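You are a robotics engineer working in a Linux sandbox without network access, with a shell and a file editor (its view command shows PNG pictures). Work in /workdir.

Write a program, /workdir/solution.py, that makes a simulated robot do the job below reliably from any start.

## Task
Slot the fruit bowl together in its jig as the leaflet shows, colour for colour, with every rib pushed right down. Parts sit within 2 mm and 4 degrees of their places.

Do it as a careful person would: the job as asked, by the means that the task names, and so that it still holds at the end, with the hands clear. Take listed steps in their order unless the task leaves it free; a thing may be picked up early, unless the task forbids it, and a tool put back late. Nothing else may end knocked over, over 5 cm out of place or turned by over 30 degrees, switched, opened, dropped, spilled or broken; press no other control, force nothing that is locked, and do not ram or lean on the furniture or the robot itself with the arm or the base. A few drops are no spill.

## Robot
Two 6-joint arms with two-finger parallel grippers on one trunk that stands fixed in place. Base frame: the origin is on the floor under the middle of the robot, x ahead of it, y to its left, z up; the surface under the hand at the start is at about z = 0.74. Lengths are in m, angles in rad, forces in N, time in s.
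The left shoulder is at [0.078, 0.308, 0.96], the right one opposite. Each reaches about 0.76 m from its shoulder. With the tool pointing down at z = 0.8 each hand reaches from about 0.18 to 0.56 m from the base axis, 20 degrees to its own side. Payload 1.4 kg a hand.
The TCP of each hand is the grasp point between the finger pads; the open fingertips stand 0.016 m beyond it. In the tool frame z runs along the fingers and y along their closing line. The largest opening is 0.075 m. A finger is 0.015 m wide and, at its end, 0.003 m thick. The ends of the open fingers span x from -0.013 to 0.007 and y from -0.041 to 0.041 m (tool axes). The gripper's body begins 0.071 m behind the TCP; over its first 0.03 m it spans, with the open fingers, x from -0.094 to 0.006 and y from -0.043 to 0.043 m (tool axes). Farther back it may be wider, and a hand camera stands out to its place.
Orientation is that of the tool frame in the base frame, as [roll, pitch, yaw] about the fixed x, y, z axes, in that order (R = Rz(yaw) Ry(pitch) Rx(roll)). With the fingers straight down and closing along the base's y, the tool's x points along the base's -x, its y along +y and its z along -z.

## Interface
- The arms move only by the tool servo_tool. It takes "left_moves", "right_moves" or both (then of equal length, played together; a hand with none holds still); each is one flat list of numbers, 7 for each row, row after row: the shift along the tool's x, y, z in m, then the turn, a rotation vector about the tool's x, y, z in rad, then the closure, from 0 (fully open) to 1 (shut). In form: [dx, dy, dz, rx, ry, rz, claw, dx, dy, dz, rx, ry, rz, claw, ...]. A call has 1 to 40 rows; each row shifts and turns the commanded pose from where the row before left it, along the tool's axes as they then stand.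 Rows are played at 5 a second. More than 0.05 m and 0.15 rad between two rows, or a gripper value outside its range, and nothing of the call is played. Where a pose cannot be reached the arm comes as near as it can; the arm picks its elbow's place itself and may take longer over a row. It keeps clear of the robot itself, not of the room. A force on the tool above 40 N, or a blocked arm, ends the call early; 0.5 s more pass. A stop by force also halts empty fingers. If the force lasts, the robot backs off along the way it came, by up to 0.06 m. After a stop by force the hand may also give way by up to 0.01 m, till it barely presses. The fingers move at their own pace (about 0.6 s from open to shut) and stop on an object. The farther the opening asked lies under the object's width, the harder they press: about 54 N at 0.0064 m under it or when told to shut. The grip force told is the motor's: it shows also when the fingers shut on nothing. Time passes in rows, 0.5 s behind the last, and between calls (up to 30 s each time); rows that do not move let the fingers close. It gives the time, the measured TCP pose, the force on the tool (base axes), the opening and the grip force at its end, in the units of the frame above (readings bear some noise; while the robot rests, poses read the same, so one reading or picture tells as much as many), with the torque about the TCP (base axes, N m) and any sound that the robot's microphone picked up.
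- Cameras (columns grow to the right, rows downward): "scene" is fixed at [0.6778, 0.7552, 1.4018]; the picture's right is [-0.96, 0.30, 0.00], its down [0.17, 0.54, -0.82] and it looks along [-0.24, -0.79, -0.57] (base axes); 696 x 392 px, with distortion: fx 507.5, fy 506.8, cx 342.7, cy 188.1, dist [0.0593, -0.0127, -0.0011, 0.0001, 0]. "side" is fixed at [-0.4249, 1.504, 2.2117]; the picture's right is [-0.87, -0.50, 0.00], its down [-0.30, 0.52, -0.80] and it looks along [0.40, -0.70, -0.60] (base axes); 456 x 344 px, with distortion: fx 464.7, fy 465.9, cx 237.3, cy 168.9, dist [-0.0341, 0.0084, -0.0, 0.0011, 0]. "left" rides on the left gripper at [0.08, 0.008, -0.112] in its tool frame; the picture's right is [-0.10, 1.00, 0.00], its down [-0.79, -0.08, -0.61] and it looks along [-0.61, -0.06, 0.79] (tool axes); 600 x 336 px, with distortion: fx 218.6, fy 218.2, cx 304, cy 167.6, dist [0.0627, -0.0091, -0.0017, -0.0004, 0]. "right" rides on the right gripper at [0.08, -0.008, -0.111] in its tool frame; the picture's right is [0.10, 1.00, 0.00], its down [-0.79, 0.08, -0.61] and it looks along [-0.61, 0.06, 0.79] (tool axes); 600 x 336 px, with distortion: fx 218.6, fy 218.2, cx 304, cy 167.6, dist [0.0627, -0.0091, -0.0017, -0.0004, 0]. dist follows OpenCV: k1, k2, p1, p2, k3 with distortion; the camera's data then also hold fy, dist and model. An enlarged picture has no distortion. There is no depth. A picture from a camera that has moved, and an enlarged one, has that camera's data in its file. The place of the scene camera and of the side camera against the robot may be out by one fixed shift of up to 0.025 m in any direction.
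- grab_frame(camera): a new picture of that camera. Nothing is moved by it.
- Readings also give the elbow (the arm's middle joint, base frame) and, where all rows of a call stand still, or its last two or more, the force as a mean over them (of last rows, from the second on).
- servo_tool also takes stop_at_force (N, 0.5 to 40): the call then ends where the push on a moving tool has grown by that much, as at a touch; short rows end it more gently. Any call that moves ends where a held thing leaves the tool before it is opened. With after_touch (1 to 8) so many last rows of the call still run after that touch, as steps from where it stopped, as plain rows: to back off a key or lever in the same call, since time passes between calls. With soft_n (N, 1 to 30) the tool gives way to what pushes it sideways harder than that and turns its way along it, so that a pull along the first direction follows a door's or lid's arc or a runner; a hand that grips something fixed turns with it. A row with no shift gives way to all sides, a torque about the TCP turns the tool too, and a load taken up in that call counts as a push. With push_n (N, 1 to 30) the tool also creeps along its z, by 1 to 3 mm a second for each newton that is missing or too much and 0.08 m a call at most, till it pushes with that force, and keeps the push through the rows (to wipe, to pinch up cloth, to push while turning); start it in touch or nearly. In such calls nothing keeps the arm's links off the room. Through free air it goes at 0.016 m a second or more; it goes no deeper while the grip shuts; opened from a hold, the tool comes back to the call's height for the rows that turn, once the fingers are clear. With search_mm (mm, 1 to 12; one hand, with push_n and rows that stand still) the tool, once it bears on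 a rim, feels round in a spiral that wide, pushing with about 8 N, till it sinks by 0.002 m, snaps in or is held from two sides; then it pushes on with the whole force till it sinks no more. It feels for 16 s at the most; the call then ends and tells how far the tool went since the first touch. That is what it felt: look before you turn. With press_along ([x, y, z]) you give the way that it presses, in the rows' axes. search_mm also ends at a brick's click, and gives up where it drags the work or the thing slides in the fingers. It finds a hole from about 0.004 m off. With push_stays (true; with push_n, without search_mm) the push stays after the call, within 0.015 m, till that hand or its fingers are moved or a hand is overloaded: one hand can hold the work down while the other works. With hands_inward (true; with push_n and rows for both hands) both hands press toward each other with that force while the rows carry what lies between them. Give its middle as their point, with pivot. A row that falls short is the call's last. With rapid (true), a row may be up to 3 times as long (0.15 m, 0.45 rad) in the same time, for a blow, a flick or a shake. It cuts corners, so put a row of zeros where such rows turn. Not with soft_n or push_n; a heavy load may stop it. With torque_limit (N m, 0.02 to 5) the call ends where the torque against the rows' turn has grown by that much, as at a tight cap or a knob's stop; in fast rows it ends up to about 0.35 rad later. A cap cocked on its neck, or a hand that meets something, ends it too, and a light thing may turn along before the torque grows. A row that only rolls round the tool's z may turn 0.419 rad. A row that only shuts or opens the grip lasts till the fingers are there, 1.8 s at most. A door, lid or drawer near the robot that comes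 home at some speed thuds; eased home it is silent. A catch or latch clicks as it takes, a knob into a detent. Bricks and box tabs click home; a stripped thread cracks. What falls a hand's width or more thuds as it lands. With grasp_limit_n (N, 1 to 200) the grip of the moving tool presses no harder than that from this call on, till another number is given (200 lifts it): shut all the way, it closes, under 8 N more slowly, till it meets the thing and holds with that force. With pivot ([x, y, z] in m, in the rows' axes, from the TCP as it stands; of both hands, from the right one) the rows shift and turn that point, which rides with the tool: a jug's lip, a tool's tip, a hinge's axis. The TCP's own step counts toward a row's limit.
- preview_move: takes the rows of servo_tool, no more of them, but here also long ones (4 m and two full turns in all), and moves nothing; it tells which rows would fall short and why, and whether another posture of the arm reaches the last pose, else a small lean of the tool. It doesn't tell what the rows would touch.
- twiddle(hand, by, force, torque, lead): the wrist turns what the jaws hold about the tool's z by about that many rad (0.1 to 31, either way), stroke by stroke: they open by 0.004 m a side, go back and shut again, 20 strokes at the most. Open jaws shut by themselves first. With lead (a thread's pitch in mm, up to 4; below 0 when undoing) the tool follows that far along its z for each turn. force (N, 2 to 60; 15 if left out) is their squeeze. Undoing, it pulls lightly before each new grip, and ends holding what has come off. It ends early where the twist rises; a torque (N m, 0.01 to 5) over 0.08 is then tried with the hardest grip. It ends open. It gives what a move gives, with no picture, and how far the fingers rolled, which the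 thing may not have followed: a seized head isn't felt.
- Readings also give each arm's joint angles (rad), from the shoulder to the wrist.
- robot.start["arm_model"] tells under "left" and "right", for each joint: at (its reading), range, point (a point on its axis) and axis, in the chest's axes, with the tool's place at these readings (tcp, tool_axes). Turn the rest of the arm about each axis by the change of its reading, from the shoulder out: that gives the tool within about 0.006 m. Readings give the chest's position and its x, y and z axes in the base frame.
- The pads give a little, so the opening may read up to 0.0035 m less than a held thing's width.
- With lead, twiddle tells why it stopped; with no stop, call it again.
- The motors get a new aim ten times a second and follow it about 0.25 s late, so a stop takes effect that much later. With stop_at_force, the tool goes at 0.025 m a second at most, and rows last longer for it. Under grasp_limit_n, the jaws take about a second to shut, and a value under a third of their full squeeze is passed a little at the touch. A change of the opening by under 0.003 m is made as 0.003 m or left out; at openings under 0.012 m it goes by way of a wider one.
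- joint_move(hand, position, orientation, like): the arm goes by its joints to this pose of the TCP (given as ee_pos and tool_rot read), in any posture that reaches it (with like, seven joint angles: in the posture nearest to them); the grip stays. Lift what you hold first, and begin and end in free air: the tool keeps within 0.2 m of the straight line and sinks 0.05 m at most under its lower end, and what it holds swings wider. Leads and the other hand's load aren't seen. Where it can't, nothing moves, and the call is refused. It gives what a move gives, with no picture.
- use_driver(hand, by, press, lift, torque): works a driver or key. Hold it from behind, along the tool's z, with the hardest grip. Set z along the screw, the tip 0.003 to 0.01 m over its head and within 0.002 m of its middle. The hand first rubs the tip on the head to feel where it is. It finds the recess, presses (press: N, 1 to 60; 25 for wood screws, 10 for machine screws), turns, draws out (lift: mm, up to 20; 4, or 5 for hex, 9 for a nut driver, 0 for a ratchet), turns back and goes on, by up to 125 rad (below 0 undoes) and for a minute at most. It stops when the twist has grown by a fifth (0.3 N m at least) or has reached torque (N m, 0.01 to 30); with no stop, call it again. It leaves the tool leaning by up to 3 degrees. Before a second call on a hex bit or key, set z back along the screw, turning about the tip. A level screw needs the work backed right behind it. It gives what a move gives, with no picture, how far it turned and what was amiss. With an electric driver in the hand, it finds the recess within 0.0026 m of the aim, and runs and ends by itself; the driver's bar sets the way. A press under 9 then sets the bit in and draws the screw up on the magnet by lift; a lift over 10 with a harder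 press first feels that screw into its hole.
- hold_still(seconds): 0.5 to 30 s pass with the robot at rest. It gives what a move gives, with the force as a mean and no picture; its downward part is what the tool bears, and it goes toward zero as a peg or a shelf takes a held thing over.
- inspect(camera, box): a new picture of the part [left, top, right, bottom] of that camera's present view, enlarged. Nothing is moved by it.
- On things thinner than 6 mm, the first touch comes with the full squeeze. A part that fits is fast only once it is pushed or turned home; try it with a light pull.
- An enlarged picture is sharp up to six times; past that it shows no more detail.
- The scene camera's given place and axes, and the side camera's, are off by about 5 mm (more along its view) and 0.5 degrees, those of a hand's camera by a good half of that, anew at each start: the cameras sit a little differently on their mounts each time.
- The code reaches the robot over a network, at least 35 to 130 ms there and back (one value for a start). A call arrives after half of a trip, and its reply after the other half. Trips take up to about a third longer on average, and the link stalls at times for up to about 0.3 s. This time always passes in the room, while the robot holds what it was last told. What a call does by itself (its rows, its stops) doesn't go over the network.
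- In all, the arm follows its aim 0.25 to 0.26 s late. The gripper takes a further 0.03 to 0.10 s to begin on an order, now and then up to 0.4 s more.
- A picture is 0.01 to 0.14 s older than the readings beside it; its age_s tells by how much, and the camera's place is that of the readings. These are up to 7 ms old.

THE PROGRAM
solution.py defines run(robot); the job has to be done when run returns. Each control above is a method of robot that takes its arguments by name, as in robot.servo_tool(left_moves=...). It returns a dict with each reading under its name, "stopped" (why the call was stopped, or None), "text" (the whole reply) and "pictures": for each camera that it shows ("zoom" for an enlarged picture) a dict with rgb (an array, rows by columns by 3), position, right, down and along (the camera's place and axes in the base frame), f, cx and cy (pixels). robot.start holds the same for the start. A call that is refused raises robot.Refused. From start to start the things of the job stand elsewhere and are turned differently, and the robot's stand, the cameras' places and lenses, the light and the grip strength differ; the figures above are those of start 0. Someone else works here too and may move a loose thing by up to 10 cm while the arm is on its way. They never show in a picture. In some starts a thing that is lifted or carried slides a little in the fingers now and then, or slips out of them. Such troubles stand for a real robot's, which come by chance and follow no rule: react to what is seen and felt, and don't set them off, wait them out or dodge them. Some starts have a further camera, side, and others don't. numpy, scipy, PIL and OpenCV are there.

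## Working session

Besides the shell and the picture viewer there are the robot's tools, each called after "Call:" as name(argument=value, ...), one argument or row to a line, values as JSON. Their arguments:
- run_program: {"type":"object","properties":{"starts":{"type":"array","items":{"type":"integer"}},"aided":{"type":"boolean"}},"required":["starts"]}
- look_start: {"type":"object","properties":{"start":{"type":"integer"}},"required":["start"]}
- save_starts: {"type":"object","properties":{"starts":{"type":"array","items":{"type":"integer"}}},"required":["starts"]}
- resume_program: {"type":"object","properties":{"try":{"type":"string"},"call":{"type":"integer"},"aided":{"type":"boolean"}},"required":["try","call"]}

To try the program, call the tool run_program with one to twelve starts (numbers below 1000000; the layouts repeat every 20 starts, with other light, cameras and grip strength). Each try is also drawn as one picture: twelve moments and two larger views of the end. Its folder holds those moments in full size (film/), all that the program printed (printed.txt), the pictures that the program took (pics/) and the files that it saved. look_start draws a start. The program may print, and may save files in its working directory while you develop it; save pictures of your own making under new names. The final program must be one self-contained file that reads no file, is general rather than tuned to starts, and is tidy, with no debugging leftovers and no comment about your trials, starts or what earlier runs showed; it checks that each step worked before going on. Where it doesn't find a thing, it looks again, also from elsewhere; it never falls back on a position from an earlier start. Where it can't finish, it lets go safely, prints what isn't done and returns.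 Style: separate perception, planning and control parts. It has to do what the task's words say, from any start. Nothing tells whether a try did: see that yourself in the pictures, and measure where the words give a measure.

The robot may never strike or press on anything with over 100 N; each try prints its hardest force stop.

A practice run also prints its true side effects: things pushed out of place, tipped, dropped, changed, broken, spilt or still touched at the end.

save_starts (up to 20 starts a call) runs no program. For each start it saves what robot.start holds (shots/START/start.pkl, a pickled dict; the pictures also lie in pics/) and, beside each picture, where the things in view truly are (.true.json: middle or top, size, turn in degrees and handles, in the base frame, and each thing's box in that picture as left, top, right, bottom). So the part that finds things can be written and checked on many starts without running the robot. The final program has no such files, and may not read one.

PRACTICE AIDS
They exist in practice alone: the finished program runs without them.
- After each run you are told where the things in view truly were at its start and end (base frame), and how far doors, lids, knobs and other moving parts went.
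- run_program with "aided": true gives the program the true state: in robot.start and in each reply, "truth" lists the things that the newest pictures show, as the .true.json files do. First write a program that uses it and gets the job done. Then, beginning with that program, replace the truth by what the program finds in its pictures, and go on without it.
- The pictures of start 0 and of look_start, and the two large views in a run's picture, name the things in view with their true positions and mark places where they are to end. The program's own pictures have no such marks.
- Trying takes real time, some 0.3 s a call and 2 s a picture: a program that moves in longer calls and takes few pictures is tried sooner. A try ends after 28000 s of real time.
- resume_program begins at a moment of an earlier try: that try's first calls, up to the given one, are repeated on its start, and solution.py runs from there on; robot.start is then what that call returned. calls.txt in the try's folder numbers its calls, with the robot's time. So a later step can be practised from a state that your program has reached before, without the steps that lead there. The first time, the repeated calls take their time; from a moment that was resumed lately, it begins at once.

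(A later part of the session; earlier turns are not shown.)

```bash
cd /workdir && cat src/a_head.py src/b_kit.py src/f_plan.py
```

```text
"""Slots the fruit bowl together in its jig.

The file has five parts: geometry, the things of the job, perception, planning and control.
Poses are 4 x 4 matrices in the robot's base frame. A rib's own x runs along it, z points up
and its origin is the middle of its lower edge.
"""
import contextlib
import dataclasses
import functools
import itertools

import cv2
import numpy as np
from scipy.optimize import linear_sum_assignment
from scipy.spatial.transform import Rotation

# ======================================================================================
# Geometry
# ======================================================================================

MM = 0.001
DEG = np.pi / 180
X, Y, Z = np.eye(3)


def turn(rotvec):
    return cv2.Rodrigues(np.asarray(rotvec, float))[0]


def rotvec(R):
    return Rotation.from_matrix(R).as_rotvec()


def frame(p=(0, 0, 0), R=None):
    T = np.eye(4)
    T[:3, 3] = p
    if R is not None:
        T[:3, :3] = R
    return T


def shift(x=0.0, y=0.0, z=0.0):
    return frame((x, y, z))


def raised(pose, height):
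    return shift(z=height) @ pose


def spin(axis, angle):
    return frame(R=turn(axis * angle))


inv = np.linalg.inv
FLIP = spin(Z, np.pi)


def carry(T, points):
    return np.asarray(points) @ np.swapaxes(T[..., :3, :3], -1, -2) + (T[:3, 3] if T.ndim == 2 else T[:, None, :3, 3])


def nudge(step):
    """The pose change made of a shift (first three numbers) and a rotation vector."""
    return frame(step[:3], turn(step[3:]))


def gap(A, B):
    """The step, in the axes of A, that leads from pose A to pose B."""
    D = inv(A) @ B
    return np.concatenate([D[..., :3, 3], rotvec(D[..., :3, :3])], axis=-1)


def line(A, B, mm=20, degrees=5):
    """Poses on the straight way from A to B, B included, no farther apart than this."""
    step = gap(A, B)
    count = int(max(np.linalg.norm(step[:3]) / (mm * MM), np.linalg.norm(step[3:]) / (degrees * DEG))) + 1
    return [A @ nudge(step * (k + 1) / count) for k in range(count)]


def grid(xs, ys, zs):
    """All points with these coordinates (mm)."""
    return np.stack(np.meshgrid(xs, ys, zs, indexing="ij"), -1).reshape(-1, 3) * MM


def sigma(mm, degrees):
    return np.r_[np.broadcast_to(mm, 3) * MM, np.broadcast_to(degrees, 3) * DEG]


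class Solid:
    """A flat outline in x and z (counter-clockwise), drawn out along y, with points sampled on its edges."""

    def __init__(self, outline, thickness, colour=np.zeros((2, 3)), place=np.eye(4), spacing=2.5 * MM):
        n = len(outline)
        this, after = np.arange(n), (np.arange(n) + 1) % n
        front = np.c_[outline[:, 0], np.full(n, -thickness / 2), outline[:, 1]]
        self.corners = carry(place, np.r_[front, front + thickness * Y])
        run = front[after] - front
        rim = np.cross(Y, run / np.linalg.norm(run, axis=1)[:, None])
        self.normals = np.r_[rim, [-Y, Y]] @ place[:3, :3].T
        self.faces = list(np.c_[this, after, after + n, this + n]) + [this, this + n]
        self.anchor = np.array([face[0] for face in self.faces])
        self.levels = (self.normals * self.corners[self.anchor]).sum(1, keepdims=True)
        self.colour = np.asarray(colour, float)
        edges = [(i + side * n, after[i] + side * n, i, n + side) for i in this for side in (0, 1)]
        edges += [(after[i], after[i] + n, i, after[i]) for i in this if rim[i] @ rim[after[i]] < 0.9]
        rows, parts = [], []
        for edge in edges:
            count = int(np.linalg.norm(self.corners[edge[1]] - self.corners[edge[0]]) / spacing + 0.4)
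            rows += [edge] * count
            parts += [(k + 0.5) / count for k in range(count)]
        rows = np.array(rows)
        start, end = self.corners[rows[:, 0]], self.corners[rows[:, 1]]
        self.points = start + (end - start) * np.array(parts)[:, None]
        self.tangents = (end - start) / np.linalg.norm(end - start, axis=1)[:, None]
        self.beside = rows[:, 2:]

    def distance(self, points):
        """How near these points come to the solid, which must be convex (below 0: inside)."""
        return (self.normals @ points.T - self.levels).max(0).min(initial=1.0)


class Body:
    """Something rigid with a pose. In pictures, bodies that are not `modelled` only hide others."""

    def __init__(self, solids=(), pose=np.eye(4), modelled=True):
        self.solids, self.pose, self.modelled = list(solids), pose.copy(), modelled

    def points(self, pose=None):
        return carry(self.pose if pose is None else pose, np.concatenate([solid.points for solid in self.solids]))


# ======================================================================================
# The things of the job (lengths in this part are in mm unless multiplied by MM)
# ======================================================================================

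TABLE_HEIGHT, TABLE_EDGE = 0.741, 0.2
WORK_MIDDLE = (0.52, 0.0)
PLATE = 8
THICKNESS, SLOT, CHAMFER, PITCH = 6, 6.55, 1.55, 34
COMB_PLACES, COMB_HEIGHT, COMB_FLOOR = (-51, 51), 20, 8.2
RACK_PITCH, RACK_SLOT = 32, 8.4

# The leaflet, step by step: which ribs, and how far from the bowl's middle they stand.
LEAFLET = [("long", "walnut", 17), ("long", "padauk", 51), ("long", "maple", 85),
           ("short", "walnut", 0), ("short", "padauk", 34), ("short", "oak", 68), ("short", "maple", 102)]

# The look of upright and of level faces.
TABLE_COLOUR, GRIPPER_COLOUR = (195, 195, 200), (42, 42, 45)
COLOURS = {"walnut": [(55, 40, 32), (85, 65, 58)], "padauk": [(135, 52, 40), (160, 72, 60)],
           "oak": [(140, 105, 58), (180, 145, 95)], "maple": [(160, 153, 143), (205, 202, 195)],
           "plate": [(88, 96, 110), (132, 142, 160)], "comb": [(98, 106, 120), (195, 200, 215)]}


def slotted(height, start, end, slots, inward):
    """An edge that follows height(x) from start to end, with chamfered slots given as (x, floor)."""
    points = []
    for middle, floor in list(slots) + [(end + SLOT / 2 + CHAMFER, None)]:
        stop = middle - SLOT / 2 - CHAMFER
        points += [(x, height(x)) for x in np.linspace(start, stop, 2 + int((stop - start) / 5))]
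        if floor is not None:
            left, right = middle - SLOT / 2, middle + SLOT / 2
            points += [(left, height(left) + inward * CHAMFER), (left, floor),
                       (right, floor), (right, height(right) + inward * CHAMFER)]
            start = right + CHAMFER
    return points


def outline(lower, upper, half_length, end_height):
    """Joins a lower and an upper edge; the upper corners are chamfered."""
    corner = end_height - CHAMFER
    return np.array(lower + [(half_length, corner)] + upper[::-1] + [(-half_length, corner)]) * MM


def rectangle(left, right, low, high):
    return np.array([(left, low), (right, low), (right, high), (left, high)]) * MM


class Pattern:
    """One kind of rib: an upright slice of the bowl, `offset` from its middle."""

    def __init__(self, kind, wood, offset):
        self.name, self.kind, self.wood, self.offset = f"{kind} {wood} rib", kind, wood, offset
        self.along, self.across = (140, 124) if kind == "long" else (124, 140)
        self.half_length = end = self.along * (1 - (offset / self.across) ** 3) ** (1 / 3)
        self.crossings = PITCH * (np.arange(-3, 4) if kind == "long" else np.arange(-2.5, 3))
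        laps = [(x, (self.top(x) + self.bottom(x)) / 2) for x in self.crossings]
        above, below = (laps, [(x, COMB_FLOOR) for x in COMB_PLACES]) if kind == "long" else ([], laps)
        edge = outline(slotted(self.bottom, -end, end, below, 1),
                       slotted(self.top, CHAMFER - end, end - CHAMFER, above, -1), end, self.top(end))
        self.solid = Solid(edge, THICKNESS * MM, COLOURS[wood])
        lower = [(x, self.bottom(x)) for x in end * np.array([-1, -0.9, -0.75, -0.55, 0.55, 0.75, 0.9, 1])]
        self.hull = Solid(np.array(lower + [(end, self.top(end)), (-end, self.top(end))]) * MM, THICKNESS * MM)

    def radius(self, x):
        return ((abs(x) / self.along) ** 3 + (self.offset / self.across) ** 3) ** (1 / 3)

    def top(self, x):
        return 30 + 42 * self.radius(x) ** 2.2

    def bottom(self, x):
        return 50.4 * (max(0, self.radius(x) - 0.75) / 0.25) ** 2.14

    def seats(self):
        """Where ribs of this kind belong, in the jig's frame."""
        offsets = sorted({-self.offset * MM, self.offset * MM})
        return [shift(x=d) @ spin(Z, -90 * DEG) if self.kind == "long" else shift(y=d) for d in offsets]

    def entry_heights(self):
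        """How high over its seat (m) the rib can first touch, and where it has to be in line both ways."""
        if self.kind == "long":
            return COMB_HEIGHT * MM, (COMB_HEIGHT - COMB_FLOOR) * MM
        height = max(self.top(x) - self.bottom(x) for x in self.crossings)
        return height * MM, height / 2 * MM

    def blunt_height(self):
        """How high over its seat (m) a tooth without a lead-in meets the rib below; None if it has no such tooth."""
        slot = self.crossings[-1]
        tooth = slot + SLOT / 2
        if self.kind == "short" and self.bottom(tooth + CHAMFER) - self.bottom(tooth) > CHAMFER / 2:
            return ((self.top(slot) + self.bottom(slot)) / 2 - self.bottom(tooth + CHAMFER)) * MM
        return None

    def safe_height(self):
        """How low (m) the rib has to be to be surely in all its slots."""
        gate = self.entry_heights()[1]
        return gate - 3 * MM if self.kind == "long" else min(0.6 * gate, (self.blunt_height() or gate) - 4 * MM)


KINDS = ("long", "short")
PATTERNS = [Pattern(*step) for step in LEAFLET]


class Rib(Body):
    def __init__(self, pattern, pose):
        super().__init__([pattern.solid], pose)
        self.pattern, self.lost = pattern, False

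    def middle(self):
        return carry(self.pose, Z * 25 * MM)


def jig_solids():
    """The plate, whose top is the frame's z = 0, and the two combs, which run along x."""
    slots = [(x, COMB_FLOOR) for x in PITCH * np.arange(-2.5, 3)]
    comb = outline([(-104, 0), (104, 0)], slotted(lambda x: COMB_HEIGHT, CHAMFER - 104, 104 - CHAMFER, slots, -1),
                   104, COMB_HEIGHT)
    return [Solid(rectangle(-115, 115, -PLATE, 0), 260 * MM, COLOURS["plate"])] + [
        Solid(comb, THICKNESS * MM, COLOURS["comb"], shift(y=y * MM)) for y in COMB_PLACES]


def rack_slots(count):
    return [shift(y=(k - (count - 1) / 2) * RACK_PITCH * MM) for k in range(count)]


def rack_solids(count):
    """A base, whose top is the frame's z = 0, and blocks with a slot along x between each two."""
    middles = [slot[1, 3] / MM for slot in rack_slots(count)]
    end = middles[-1] + RACK_SLOT / 2 + 18
    walls = [-end] + [y + side * RACK_SLOT / 2 for y in middles for side in (-1, 1)] + [end]
    return [Solid(rectangle(-50, 50, -PLATE, 0), 2 * end * MM, COLOURS["plate"])] + [
        Solid(rectangle(-36, 36, 0, 11.8), (b - a) * MM, COLOURS["plate"], shift(y=(a + b) / 2 * MM))
        for a, b in zip(walls[::2], walls[1::2])]


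WIDEST = 75
FINGERTIP = 16


class Gripper:
    """Convex pieces that enclose the gripper in the tool frame, with the fingers this far apart."""

    FINGER = [([(-15, 7), (6.5, 7), (6.5, 16), (-6, 16)], 4.5), ([(-27, -5), (6.5, -5), (6.5, 7), (-15, 7)], 6.5),
              ([(-42, -20), (6.5, -20), (6.5, -5), (-27, -5)], 12), ([(-57, -35), (6.5, -35), (6.5, -20), (-42, -20)], 18),
              ([(-94, -62), (6.5, -62), (6.5, -35), (-57, -35), (-94, -47)], 23)]
    HOUSING = [(rectangle(-94, 6, -90, -62), 86), (rectangle(-76, -12, -205, -90), 64),
               (rectangle(-12, 80, -130, -114), 24), (rectangle(74, 102, -136, -108), 40)]

    def __init__(self, opening):
        self.fingers = [Solid(np.array(shape) * MM, thick * MM, place=shift(y=side * (opening + thick) / 2 * MM),
                              spacing=6 * MM) for shape, thick in self.FINGER for side in (-1, 1)]
        self.housing = [Solid(shape, width * MM, spacing=6 * MM) for shape, width in self.HOUSING]
        self.solids = self.fingers + self.housing


gripper = functools.cache(Gripper)


def fingertip(tool):
    return (tool @ shift(z=FINGERTIP * MM))[..., :3, 3]


def by_faces(hold):
    """Whether a tool at this pose in a rib's frame shuts on the rib's faces, and not on its edges."""
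    return np.abs(hold[..., 1, 1]) > 0.7



# ======================================================================================
# Planning: room and reach
# ======================================================================================

AMPLE = 30 * MM


def tool_pose(position, heading, tilt):
    """The fingers point down, swung by `tilt` toward `heading`; the camera is behind them."""
    return frame(position, turn(Z * heading) @ turn(-Y * tilt) @ np.diag([-1.0, 1.0, -1.0]))


def corners(solids):
    return np.concatenate([solid.corners for solid in solids])


def nearby(points, pose, distance):
    return points[np.linalg.norm(points - pose[:3, 3], axis=1) < distance]


def clearance(solids, pose, points):
    """The least distance (m) between convex solids at this pose and the points, or AMPLE if that is less."""
    extent, local = corners(solids).T, pose[:3, :3].T @ points.T - (pose[:3, 3] @ pose[:3, :3])[:, None]
    close = (local > extent.min(1, keepdims=True) - AMPLE) & (local < extent.max(1, keepdims=True) + AMPLE)
    local = local[:, close.all(0)].T
    return min([AMPLE] + [solid.distance(local) for solid in solids])


def room(solids, pose, points):
    """The clearance from the points and from the table."""
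    return min(carry(pose, corners(solids))[:, 2].min() - TABLE_HEIGHT, clearance(solids, pose, points))


def crowding(distance, least=1.5 * MM):
    return np.inf if distance < least else (max(0, 10 - distance / MM) / 3.5) ** 2


def strain(arm, tools):
    """How awkward these tool poses are for an arm: 0 if easy, infinite if out of reach."""
    q, miss = arm.calibration.posture(tools, arm.chain.rest)
    margin = np.minimum(q - arm.chain.low, arm.chain.high - q)
    cost = ((np.maximum(0, 0.25 - margin) / 0.15) ** 2).sum(-1)
    cost = cost + (np.maximum(0, 1.05 - q[..., 2]) / 0.2) ** 2 + (np.maximum(0, 0.85 - q[..., 2]) / 0.1) ** 2
    return np.where(miss < 0.5 * MM, cost, np.inf)


def ranked(costs):
    """The indices of the finite costs, the lowest first."""
    return np.argsort(costs)[:np.isfinite(costs).sum()]


def rest_pose(arm):
    return tool_pose((0.28, 0.36 * arm.outward, TABLE_HEIGHT + 0.24), -30 * arm.outward * DEG, 12 * DEG)


def gaze(arm, target, heading, elevation, distance):
    """The tool pose whose camera sees the target from so far off, in the half of its picture free of fingers."""
    tool = tool_pose((0, 0, 0), heading, 70 * DEG - elevation)
    sight = turn(Z * heading) @ (np.cos(elevation), 0, -np.sin(elevation))
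    tool[:3, 3] = target - distance * sight - (tool @ arm.calibration.told_mount)[:3, 3]
    return tool


def vantage(arm, target, points, inward, elevation, distance, normal=None):
    """An easy pose, clear of the points, from which the camera sees the target about as wished (degrees, mm).
< truncated lines 363-468 >
...tern):
    """Holds for a rib that has fallen, by its faces from any side or by its edges, and their costs."""
    holds, costs = [], []
    for x in np.arange(-136, 137, 17):
        top, bottom = pattern.top(x), pattern.bottom(x)
        if abs(x) > pattern.half_length - 8 or np.abs(pattern.crossings - x).min() < 6:
            continue
        for tilt, z in itertools.product(range(0, 360, 15), (top - 9, (top + bottom) / 2, bottom + 9)):
            hold = pinch(x, z, tilt)
            along, _, up = hold[:3, 3] / MM + hold[:3, 2] * (FINGERTIP - 8)
            if abs(along) < pattern.half_length and pattern.bottom(along) < up < pattern.top(along):
                holds.append(hold)
                costs.append((x / 80) ** 2 + 2 * (z != (top + bottom) / 2))
        slopes = np.arctan([pattern.top(x + 1) - top, pattern.bottom(x + 1) - bottom])
        if np.ptp(slopes) < 24 * DEG:
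            middle = shift(x * MM, 0, (top + bottom) / 2 * MM) @ spin(Y, -slopes.mean()) @ spin(X, 90 * DEG)
            for heading, tilt, beyond in itertools.product((0, np.pi), range(-20, 51, 10), (0, 7)):
                depth = THICKNESS / 2 + beyond - 6.5 * abs(np.sin(tilt * DEG))
                holds.append(middle @ tool_pose((0, 0, -depth * MM), heading, tilt * DEG) @ shift(z=-FINGERTIP * MM))
                costs.append((x / 45) ** 2 + (tilt / 30) ** 2 + 2 * (beyond == 0))
    spaces = [clearance(gripper(WIDEST).housing, hold, pattern.solid.points) for hold in holds]
    return np.array(holds), np.add(costs, [crowding(space, 6 * MM) for space in spaces])


@dataclasses.dataclass
class Grasp:
    """How a hand takes a rib. The fingers right a leaning rib as they shut, turning it by `righting`."""

    hold: np.ndarray
    opening: int
    righting: np.ndarray = dataclasses.field(default_factory=lambda: np.eye(4))

    def tool(self, pose, back=0.0):
        return pose @ self.righting @ backed(self.hold, back)


def righted(holds, angle):
    """For each hold, the rib's turn about its length between the fingers."""
    pivots = np.tile(np.eye(4), (len(holds), 1, 1))
    pivots[:, :3, 3] = (holds @ shift(z=(FINGERTIP - 7) * MM))[:, :3, 3]
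    return pivots @ spin(X, angle) @ inv(pivots)


def leaning(seat, height, lean):
    """A rib's pose so high over its seat, leaning as far toward `lean` as the combs allow there."""
    engaged = max(0.1, COMB_HEIGHT - COMB_FLOOR - CHAMFER - height / MM)
    most = 0.9 * (SLOT - THICKNESS) / engaged
    pivot = shift(z=COMB_FLOOR * MM)
    return raised(seat, height) @ pivot @ spin(X, np.clip(lean, -most, most)) @ inv(pivot)


def way_in(pattern, seat, lean, low, rocking):
    """The rib's poses from the mouth of its slots down to the height `low`, rocking lengthwise if need be."""
    gate = pattern.entry_heights()[1]
    catch = pattern.blunt_height() or (gate if rocking else -np.inf)
    heights = np.r_[np.arange(gate + 2 * MM, low, -1.5 * MM), low]
    return [leaning(seat, height, lean) @ shift(x=1.5 * MM * (-1) ** k * (-6 * MM < height - catch < 5 * MM))
            for k, height in enumerate(heights)]


def release_height(pattern, tool, points):
    """How high over this pose the fingers stop, so as to keep clear of the points with the rib well in its slots."""
    most = 0.42 * pattern.entry_heights()[1]
    solids = gripper(THICKNESS + RELEASE_PLAY).solids
    return next((h for h in np.arange(0, most, MM) if room(solids, raised(tool, h), points) > 0.5 * MM), most)


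def passing(holds):
    """Roughly the cost of a handover from each of these holds (rows) to each, the hands facing each other."""
    ahead = carry(holds, corners(gripper(THICKNESS + HANDOVER_PLAY).solids))[..., 0].max(1)
    apart = -np.add.outer(ahead, ahead) / MM
    cost = Route.HANDOVER + (np.maximum(0, 45 - apart) / 15) ** 2 + (fingertip(holds)[:, :1] / (120 * MM)) ** 2
    return np.where(apart > 20, cost, np.inf)


@functools.cache
def attitudes():
    """Ways in which a rib may be held out, and how much each departs from upright."""
    angles = np.array(list(itertools.product(range(-180, 180, 15), (-50, -25, 0, 25, 50), range(0, 360, 10))))
    poses = np.tile(np.eye(4), (len(angles), 1, 1))
    poses[:, :3, :3] = Rotation.from_euler("xyz", angles, degrees=True).as_matrix()
    return poses, (angles[:, 0] / 90) ** 2 + (angles[:, 1] / 20) ** 2


def unease(arm, hold):
    """For each of the attitudes, a first guess at how badly it suits an arm with this hold."""
    easy = tool_pose((0, 0, 0), -75 * arm.outward * DEG, 25 * DEG)
    turned = easy[:3, :3].T @ attitudes()[0][:, :3, :3] @ hold[:3, :3]
    return 5 * (1 - turned[:, 2, 2]) + 2 * (1 - turned[:, 1, 1])


class Route:
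    """The best ways for a rib to get to its seat, from where it is or from a hold, by handovers if need be."""

    HANDOVER, RESCUE = 3.5, 20

    def __init__(self, arms, pattern, seat, jig, points):
        self.arms, self.pattern, self.points = arms, pattern, points
        self.holds, self.costs = pinches(pattern)
        self.near = nearby(points, seat, 0.2)
        self.spots = jig.pose[:3, 3] + np.array(list(itertools.product((-120, -80, -40), (-80, -40, 0, 40, 80), (105, 160)))) * MM
        self.spot_costs = (((self.spots - jig.pose[:3, 3]) / MM - (-70, 0, 105)) ** 2 / (80 ** 2, 100 ** 2, 50 ** 2)).sum(1)
        # A long rib may lean as it enters the combs, which spares the arm some reach.
        leans = np.array((0, -4, 4, -8, 8, -12, 12) if pattern.kind == "long" else (0,)) * DEG
        self.entries = [(pose, lean) for pose in (seat, seat @ FLIP) for lean in leans]
        self.passing = passing(self.holds)
        own = {arm: self.setting(arm, self.holds).min(0) + self.costs for arm in arms}
        self.onward = {arm: np.minimum(own[arm], self.costs + (self.passing + own[arm.partner]).min(1)) for arm in arms}

    def setting(self, arm, holds, least=1.5 * MM):
        """The cost of setting the rib in by each entry (rows) with each hold."""
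        gate, solids = self.pattern.entry_heights()[1], gripper(THICKNESS + RELEASE_PLAY).solids
        table = np.array([strain(arm, leaning(seat, gate, lean) @ holds) + 0.8 * abs(lean) / DEG for seat, lean in self.entries])
        lifts = (0, 4) if self.pattern.kind == "long" else (4, 8, 11)
        for k in ranked(table.min(0)):
            row = table[:, k].argmin()
            tool = self.entries[row][0] @ holds[k]
            cost = min(crowding(room(solids, raised(tool, lift * MM), self.near), least) + (lift / 7) ** 2 for lift in lifts)
            table[:, k] = np.where(np.arange(len(table)) == row, table[row, k] + cost, np.inf)
        return table + (fingertip(holds)[:, 0] / (45 * MM)) ** 2

    def pick(self, arm, pose, holds, costs, angles):
        """The cost and the best grasp on the rib at this pose among these holds, with it righted by one of the angles."""
        near, own = nearby(self.points, pose, 0.33), self.pattern.solid.points
        rightings = np.concatenate([righted(holds, angle * DEG) for angle in angles])
        costs = np.add.outer((np.array(angles) / 15) ** 2, costs).ravel()
        angles, holds = np.repeat(angles, len(holds)), np.tile(holds, (len(angles), 1, 1))
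        tools = pose @ rightings @ holds
        upright = np.abs(tools[:, 2, 1]) < np.abs((pose @ holds)[:, 2, 1])
        costs[(tools[:, 2, 2] > -0.15) | (angles != 0) & ~(upright & by_faces(holds))] = np.inf
        usable = ranked(costs)
        if len(usable):
            costs[usable] += strain(arm, tools[usable])
        best = np.inf, None
        for k, (play, extra) in itertools.product(ranked(costs), ((PICK_PLAY, 0), (TIGHT_PLAY, 8))):
            if costs[k] + extra >= best[0]:
                continue
            grasp = Grasp(holds[k], span(self.pattern, holds[k]) + play + round(16 * abs(np.tan(angles[k] * DEG))), rightings[k])
            solids, space = gripper(grasp.opening).solids, AMPLE
            for back in np.array([2, 20, 45]) * MM:
                if space > -MM:
                    space = min(space, room(solids, grasp.tool(pose, back), near))
                    if angles[k]:
                        space = min(space, clearance(solids, grasp.tool(np.eye(4), back), own) + 2 * MM)
            cost = costs[k] + extra + crowding(space, -MM) * (1 if space > 1.5 * MM else 4)
            if cost < best[0] and np.isfinite(strain(arm, grasp.tool(pose, 45 * MM))):
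                best = cost, grasp
        return best

    def picks(self, rib):
        """The best few (arm, rib pose, grasp) to pick the rib up with, each with an arm or a side of its own."""
        odd_holds, odd_costs = rescue_holds(self.pattern)
        found = []
        for fallen in (False, True):
            if not found or min(entry[0] for entry in found) > self.RESCUE:
                for arm, pose in itertools.product(self.arms, (rib.pose, rib.pose @ FLIP)):
                    onward = np.minimum(self.onward[arm], (self.passing + self.onward[arm.partner]).min(1))
                    holds, costs, angles = self.holds, self.costs + np.minimum(onward, self.RESCUE), [0]
                    if fallen:
                        holds, costs = np.r_[holds, odd_holds], np.r_[costs, odd_costs + self.RESCUE]
                        angles = [0, -15, 15, -30, 30, -45, 45]
                    cost, grasp = self.pick(arm, pose, holds, costs, angles)
                    found += [(cost, (arm, pose, grasp))] if grasp else []
        note("pick costs", np.array(sorted(entry[0] for entry in found)))
        return [choice for _, choice in sorted(found, key=lambda entry: entry[0])]

    def meeting(self, giver, given, taken):
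        """The cost and the pose of the best place in free air to hand the rib over from one hold to another."""
        taker, (poses, costs) = giver.partner, attitudes()
        costs = costs + unease(giver, given) + unease(taker, taken)
        chosen = np.argsort(costs)[:24]
        places = np.concatenate([frame(spot) @ poses[chosen] for spot in self.spots])
        costs = np.add.outer(self.spot_costs, costs[chosen] - costs.min()).ravel()
        wrists = [(places @ hold @ shift(z=-0.2))[:, 1, 3] for hold in (given, taken)]
        costs[(wrists[0] - wrists[1]) * giver.outward < 0.17] = np.inf
        for arm, hold, back in itertools.product((giver, taker), (given, taken), (0, 45 * MM)):
            usable = ranked(costs)
            if (arm is giver) == (hold is given) and len(usable):
                costs[usable] += strain(arm, places[usable] @ backed(hold, back))
        for k in ranked(costs):
            parts = [([self.pattern.hull], places[k])] + [(gripper(WIDEST).solids, places[k] @ hold) for hold in (given, taken)]
            if all(room(solids, pose, self.points) > 22 * MM for solids, pose in parts):
                return costs[k], places[k]
        return np.inf, None

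    def handover(self, giver, given):
        """The cost of the best handover from this hold on, its place and the other hand's hold."""
        taker, holds = giver.partner, np.r_[self.holds, FLIP @ self.holds]
        costs = self.HANDOVER + np.tile(self.onward[taker], 2)
        giving = Body(gripper(min(WIDEST, span(self.pattern, given) + HANDOVER_PLAY)).solids)
        before, after = giving.points(given), giving.points(backed(given, 40 * MM))
        solids, guesses = gripper(THICKNESS + HANDOVER_PLAY).solids, np.zeros(len(holds))
        attitude_costs = attitudes()[1] + unease(giver, given)
        for k in ranked(costs):
            space = min(clearance(solids, holds[k], np.r_[before, after]), clearance(solids, backed(holds[k], 45 * MM), before))
            costs[k] += ((AMPLE - space) / (6 * MM)) ** 2 if space > 15 * MM else np.inf
            guesses[k] = (attitude_costs + unease(taker, holds[k])).min()
        best = np.inf, np.inf, None, None
        for tried, k in enumerate(ranked(costs + guesses)[:400:4]):
            if best[2] is None or tried < 10 and costs[k] + guesses[k] < best[0] - 1:
                effort, place = self.meeting(giver, given, holds[k])
                best = min(best, (costs[k] + guesses[k] + effort, costs[k], place, holds[k]), key=lambda entry: entry[0])
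        note("handover %.1f %.1f" % best[:2])
        return best[1:]

    def next_step(self, arm, hold):
        """What to do with the rib in this hold: ("set in", seat, lean), ("hand over", place, hold) or (None,)."""
        direct = self.setting(arm, hold[None], least=-MM)[:, 0] if by_faces(hold) else np.array([np.inf])
        note("next step %.1f" % direct.min(), arm.side, fingertip(hold) / MM)
        if not direct.min() < self.HANDOVER + self.onward[arm.partner].min() + 2:
            cost, place, taken = self.handover(arm, hold)
            if cost + 2 < direct.min():
                return "hand over", place, taken
        return ("set in", *self.entries[direct.argmin()]) if np.isfinite(direct.min()) else (None,)


def pressing_pose(arms, rib, points):
    """The best (arm, tool pose) to touch the rib's higher half with shut fingertips; None if there is no way."""
    best, choice = np.inf, None
    for arm, pose in itertools.product(arms, (rib.pose, rib.pose @ FLIP)):
        wish = np.clip(pose[2, 0] / (0.5 * DEG), -1, 1) * 70
        places = [(x, tilt) for x in np.arange(-102, 103, 17) for tilt in range(0, 51, 10)
                  if np.abs(rib.pattern.crossings - x).min() > 6 and abs(x) < rib.pattern.half_length - 10]
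        tools = pose @ np.array([pinch(x, rib.pattern.top(x), tilt) for x, tilt in places])
        costs = strain(arm, tools) + [((x - wish) / 30) ** 2 + (tilt / 25) ** 2 for x, tilt in places]
        for tool, cost in zip(tools, costs):
            if cost < best and room(gripper(0).solids, raised(tool, 8 * MM), np.r_[points, rib.points()]) > 2 * MM:
                best, choice = cost, (arm, tool)
    return choice


def resting_place(arm, points):
    """A tool pose that has the held rib lying as flat as it can on a free part of the table; None if there is none."""
    hull, solids, poses = arm.rib.pattern.hull, arm.body.solids, attitudes()[0]
    poses = poses[(poses @ arm.hold())[:, 2, 2] < -0.6]
    poses = poses[np.argsort(np.ptp(carry(poses, hull.corners)[..., 2], axis=1))[:72]]
    lowest = np.minimum(carry(poses, hull.corners)[..., 2].min(1), carry(poses @ arm.hold(), corners(solids))[..., 2].min(1))
    poses[:, 2, 3] = TABLE_HEIGHT - lowest
    spots = grid(range(300, 580, 40), np.arange(-240, 541, 60) * arm.outward, 0)
    places = np.concatenate([frame(spot) @ poses for spot in spots])
    tools = places @ arm.hold()
    costs = strain(arm, tools) + 5 * np.linalg.norm(tools[:, :3, 3] - arm.body.pose[:3, 3], axis=1)
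    costs[carry(places, hull.corners)[..., 0].min(1) < TABLE_EDGE + 50 * MM] = np.inf
    return next((tools[k] for k in ranked(costs)
                 if min(clearance([hull], places[k], points), clearance(solids, tools[k], points)) > 25 * MM), None)
```

```bash
cd /workdir && sed -n 60,175p src/f_plan.py
```

```text
    tool[:3, 3] = target - distance * sight - (tool @ arm.calibration.told_mount)[:3, 3]
    return tool


def vantage(arm, target, points, inward, elevation, distance, normal=None):
    """An easy pose, clear of the points, from which the camera sees the target about as wished (degrees, mm).

    A face with the given normal is not to be seen edge-on.
    """
    tools, costs = [], []
    for aside, up, back in itertools.product(range(-50, 51, 10), (-6, 0, 8, 16), (-40, 0, 40, 80)):
        heading = (aside - inward * arm.outward) * DEG
        tools.append(gaze(arm, target, heading, (elevation + up) * DEG, (distance + back) * MM))
        costs.append((aside / 20) ** 2 + (up / 10) ** 2 + (back / (50 if back > 0 else 25)) ** 2)
    tools = np.array(tools)
    costs = costs + strain(arm, tools)
    if normal is not None:
        sights = (tools @ arm.calibration.told_mount)[:, :3, 3] - target
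        costs += (np.maximum(0, 0.45 - np.abs(sights @ normal) / np.linalg.norm(sights, axis=1)) / 0.1) ** 2
    return next((tools[k] for k in ranked(costs) if room(gripper(WIDEST).solids, tools[k], points) >= AMPLE), None)


def travel_room(arm, tool, points):
    """The room round the hand and the rib in it, if it were at this pose."""
    space = room(arm.body.solids, tool, points)
    return min(space, room([arm.rib.pattern.hull], tool @ inv(arm.hold()), points)) if arm.rib else space


def ways(arm, goal, points):
    """Gives rows of postures that lead up, across and down to the goal; low and roomy ones first."""
    calibration, start, wanted = arm.calibration, arm.body.pose, 20 * MM
    middles = [None] + [calibration.posture(raised(rest_pose(arm), 0.04) @ spin(Z, twist * DEG))[0] for twist in (0, -50, 50)]

    def leg(end, height):
        """The postures from an end upward, as far as it is in reach, and how much of the end's room they keep."""
        q, miss = calibration.posture(np.array([end] + line(end, raised(end, max(0, height - end[2, 3])), 12)))
        q = q[:max(1, np.argmax(np.r_[miss, 1] > 6 * MM))]
        spaces = [travel_room(arm, tool, points) for tool in calibration.tool(q)]
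        return q, min(spaces) / min(spaces[0], wanted) if spaces[0] > 2 * MM else 1.0

    tight = []
    for middle, height in itertools.product(middles, min(start[2, 3], goal[2, 3]) + np.arange(0, 200, 20) * MM):
        if middle is None or height > max(start[2, 3], goal[2, 3]) + 40 * MM:
            (up, kept_up), (down, kept_down) = leg(start, height), leg(goal, height)
            stops = [up[-1], down[-1]] if middle is None else [up[-1], middle, down[-1]]
            across = np.concatenate([np.linspace(a, b, 2 + int(np.abs(b - a).max() / 0.04)) for a, b in zip(stops, stops[1:])])
            share = min(kept_up, kept_down, *(travel_room(arm, tool, points) / wanted for tool in calibration.tool(across)))
            way = np.r_[up, across, down[::-1]]
            if share > 0.85:
                note("way", arm.side, round(share, 2), round(height, 3), middle is not None)
                yield way
            elif share > 0.25:
                tight.append((share, way))
    for share, way in sorted(tight, key=lambda entry: -entry[0]):
        note("way tight", arm.side, round(share, 2))
        yield way


def correction(jacobian, error, tolerance):
    """The joint turns that best remove an error, leaving alone joints whose friction would do more harm than good."""
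    J, error = jacobian / tolerance[:, None], error / tolerance
    harm = (J ** 2).sum(0) * (np.array([1.6, 4, 3, 2, 2, 2]) * 1e-3) ** 2
    best = np.inf, None
    for chosen in map(np.array, itertools.product((0, 1), repeat=6)):
        K = J * chosen
        turns = np.linalg.solve(K.T @ K + np.eye(6) / 0.2 ** 2, K.T @ error)
        cost = ((error - K @ turns) ** 2).sum() + harm @ chosen
        if cost < best[0] and chosen.any():
            best = cost, turns
    return best[1]


# ======================================================================================
# Planning: holds on a rib (tool poses in the rib's frame) and its route to the seat
# ======================================================================================

# How much wider (mm) than the rib the fingers stand to pick it up, to hand it over and to let it go in the bowl.
PICK_PLAY, TIGHT_PLAY, HANDOVER_PLAY, RELEASE_PLAY = 14, 6, 24, 8


def span(pattern, hold):
    """How wide (mm) the rib is between the fingers."""
    x = fingertip(hold)[0] / MM
    return THICKNESS if by_faces(hold) else round((pattern.top(x) - pattern.bottom(x)) * abs(hold[2, 1]))


def backed(hold, distance):
    """The pose, so far off, from which the open fingers slide onto a hold."""
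    return raised(hold, distance) if by_faces(hold) and hold[2, 2] < -0.4 else hold @ shift(z=-distance)


def pinch(x, z, tilt):
    """The hold by the faces with the fingertips at this place (mm) that heads along the rib's x."""
    return tool_pose((x * MM, 0, z * MM), 0, tilt * DEG) @ shift(z=-FINGERTIP * MM)


@functools.cache
def pinches(pattern):
    """The holds from above, by which a rib can be set in, and their costs."""
    holds, costs = [], []
    for tilt, x, bite in itertools.product(range(0, 61, 5), np.arange(-110.5, 52, 8.5), (10, 14, 20)):
        hold = pinch(x, pattern.top(x) - bite, tilt)
        space = clearance(gripper(THICKNESS + HANDOVER_PLAY).housing, hold, pattern.solid.points)
        on_slot = pattern.kind == "long" and np.abs(pattern.crossings - x).min() < 6 and bite < 20
        if abs(x) < pattern.half_length - 20 and space > 4 * MM and not on_slot:
            holds.append(hold)
            costs.append(crowding(space) + ((20 - bite) / 8) ** 2 + ((tilt - 25) / 22) ** 2)
    return np.array(holds), np.array(costs)


@functools.cache
def rescue_holds(pattern):
    """Holds for a rib that has fallen, by its faces from any side or by its edges, and their costs."""
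    holds, costs = [], []
    for x in np.arange(-136, 137, 17):
        top, bottom = pattern.top(x), pattern.bottom(x)
```

```bash
cd /workdir && cat src/g_control.py
```

```text
# ======================================================================================
# Control: one arm
# ======================================================================================

class Trouble(Exception):
    """A step did not work."""


class Hopeless(Exception):
    """A step did not work, and to try again would not help."""


class Arm(Hand):
    """Moves one hand to true poses, making up for the friction in its soft joints."""

    LAG = np.array([4.5, 15, 9, 7, 9, 7]) * 1e-3

    def __init__(self, robot, side):
        super().__init__(robot.start, side)
        self.robot = robot
        self.lag = np.array([-self.LAG, self.LAG])
        self.take_aim()

    def take_aim(self):
        """Makes the commanded pose a known one: the pose that the hand has."""
        self.aim = self.q
        with contextlib.suppress(self.robot.Refused):
            self.read(self.robot.joint_move(hand=self.side, position=list(self.reading[0]),
                                            orientation=list(self.reading[1]), like=list(self.angles)))
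        self.update()

    def rows(self, poses):
        return np.c_[gap(poses[:-1], poses[1:]), np.full(len(poses) - 1, 1 - self.opening / WIDEST)]

    def can_follow(self, postures):
        """Asks the robot whether the arm would get through these postures without meeting itself or the other."""
        some = postures[np.linspace(0, len(postures) - 1, min(len(postures), 36)).astype(int)]
        rows = self.rows(self.chain.forward(np.r_[[self.aim], some]))
        try:
            return "fall short" not in self.robot.preview_move(**{f"{self.side}_moves": rows.ravel().tolist()})["text"]
        except self.robot.Refused:
            return False

    def play(self, aims):
        """Commands these postures, one a row."""
        poses = [self.chain.forward(self.aim)]
        for pose in self.chain.forward(np.array(aims)):
            poses += line(poses[-1], pose, 45, 8)
        rows = self.rows(np.array(poses))
        for part in np.array_split(rows, (len(rows) + 39) // 40):
            reply = self.robot.servo_tool(**{f"{self.side}_moves": part.ravel().tolist()})
            fault = reply["stopped"] or ("out of reach" in reply["text"] and "the pose is out of reach")
            if fault:
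                break
        self.aim = aims[-1]
        for arm in (self, self.partner):
            arm.read(reply)
            arm.update()
            if fault:
                arm.take_aim()
        keep("play", self, reply)
        for arm in (self, self.partner):
            if arm.rib and arm.width <= THICKNESS / 2:
                rib, arm.rib = arm.rib, None
                rib.lost = True
                raise Trouble(f"the {rib.pattern.name} slipped out of the {arm.side} hand")
        if fault:
            raise Trouble(f"the {self.side} arm's move ended early ({fault})")

    def set_opening(self, opening):
        self.opening = min(opening, WIDEST)
        self.play([self.aim] * 2)

    def let_go(self, play):
        self.rib = None
        self.set_opening(self.width + play)

    def follow(self, postures, speed=25, free=True):
        """Goes through these postures, gently at both ends, at up to `speed` mm a row."""
        path = np.r_[[self.q], postures]
        poses = self.chain.forward(path)
        length = np.r_[0, np.cumsum(np.linalg.norm(gap(poses[:-1], poses[1:]) * (1, 1, 1, 0.2, 0.2, 0.2), axis=1))]
        pace = np.linspace(0, 1, int(1.5 * length[-1] / (speed * MM)) + 3)
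        stations = length[-1] * pace ** 2 * (3 - 2 * pace)
        path = np.transpose([np.interp(stations, length, angles) for angles in path.T])
        lead, swing = np.clip(self.aim - self.q, *self.lag), self.lag[1] - self.lag[0]
        stroke, aims = np.zeros(6), []
        for before, q in zip(path, path[1:]):
            lead = np.clip(lead + swing * (q - before) / 0.002, *self.lag)
            stroke = np.clip(stroke + (q - before) / 0.004, -1, 1)
            aims.append(q + lead)
            self.calibration.moved(before)
        self.play(aims)
        if free:
            self.learn_lag(np.where(np.abs(stroke) == 1, stroke, 0))

    def move(self, tools, speed=25, free=True):
        """Goes through these true tool poses."""
        self.follow(self.calibration.posture(np.array(tools))[0], speed, free)

    def move_straight(self, tool, speed=12, free=True):
        self.move(line(self.body.pose, tool, 5), speed, free)

    def rise(self, height):
        self.move_straight(raised(self.body.pose, height), 15, free=False)

    def learn_lag(self, sense):
        for joint in np.flatnonzero(sense):
            way = int(sense[joint] > 0)
            seen = np.clip(sense[joint] * (self.aim - self.q)[joint], 0, 2.2 * self.LAG[joint])
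            self.lag[way, joint] += 0.3 * (sense[joint] * seen - self.lag[way, joint])

    def settle(self, goal, tolerance, tries):
        """Brings the held rib, or else the tool, toward a pose close by, till it is within the tolerance."""
        attached = inv(self.hold()) if self.rib else np.eye(4)
        for _ in range(tries):
            error = gap(self.body.pose @ attached, goal)
            note("  settle", self.side, error / U6)
            if (np.abs(error) < tolerance).all():
                return
            turns = correction(self.chain.jacobian(self.q, attached)[1], error, tolerance)
            sense = np.where(np.abs(turns) > 4e-4, np.sign(turns), 0)
            play = self.calibration.play + sense * self.calibration.BACKLASH
            lead = np.clip(sense * (self.aim - self.q), np.abs(self.lag[(sense > 0).astype(int), range(6)]), 3 * self.LAG)
            aim = np.where(sense == 0, (self.q + self.lag.mean(0) + self.aim) / 2, self.q + turns + play + sense * lead)
            self.play([(aim + self.aim) / 2, aim])

    def view(self, focus=None):
        """A picture of the hand's camera, enlarged round the points `focus` if they are given."""
        if focus is None:
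            picture = self.robot.grab_frame(camera=self.side)["pictures"][self.side]
        else:
            size = np.array(self.camera["rgb"].shape[1::-1])
            seen = carry(inv(self.eye.pose), focus)
            pixels = seen[:, :2] / np.maximum(seen[:, 2:], NEAR) * self.camera["f"] + (self.camera["cx"], self.camera["cy"])
            extent = size * np.clip(((pixels.max(0) - pixels.min(0) + 16) / size).max(), 0.25, 0.9)
            low = np.clip((pixels.max(0) + pixels.min(0) - extent) / 2, 0, size - extent)
            box = np.r_[low, low + extent].round().astype(int).tolist()
            picture = self.robot.inspect(camera=self.side, box=box)["pictures"]["zoom"]
        self.q = self.chain.posture(camera_pose(picture) @ inv(self.calibration.told_mount), self.q)
        self.update()
        return View(picture, self.eye, picture["f"] / self.camera["f"])
```

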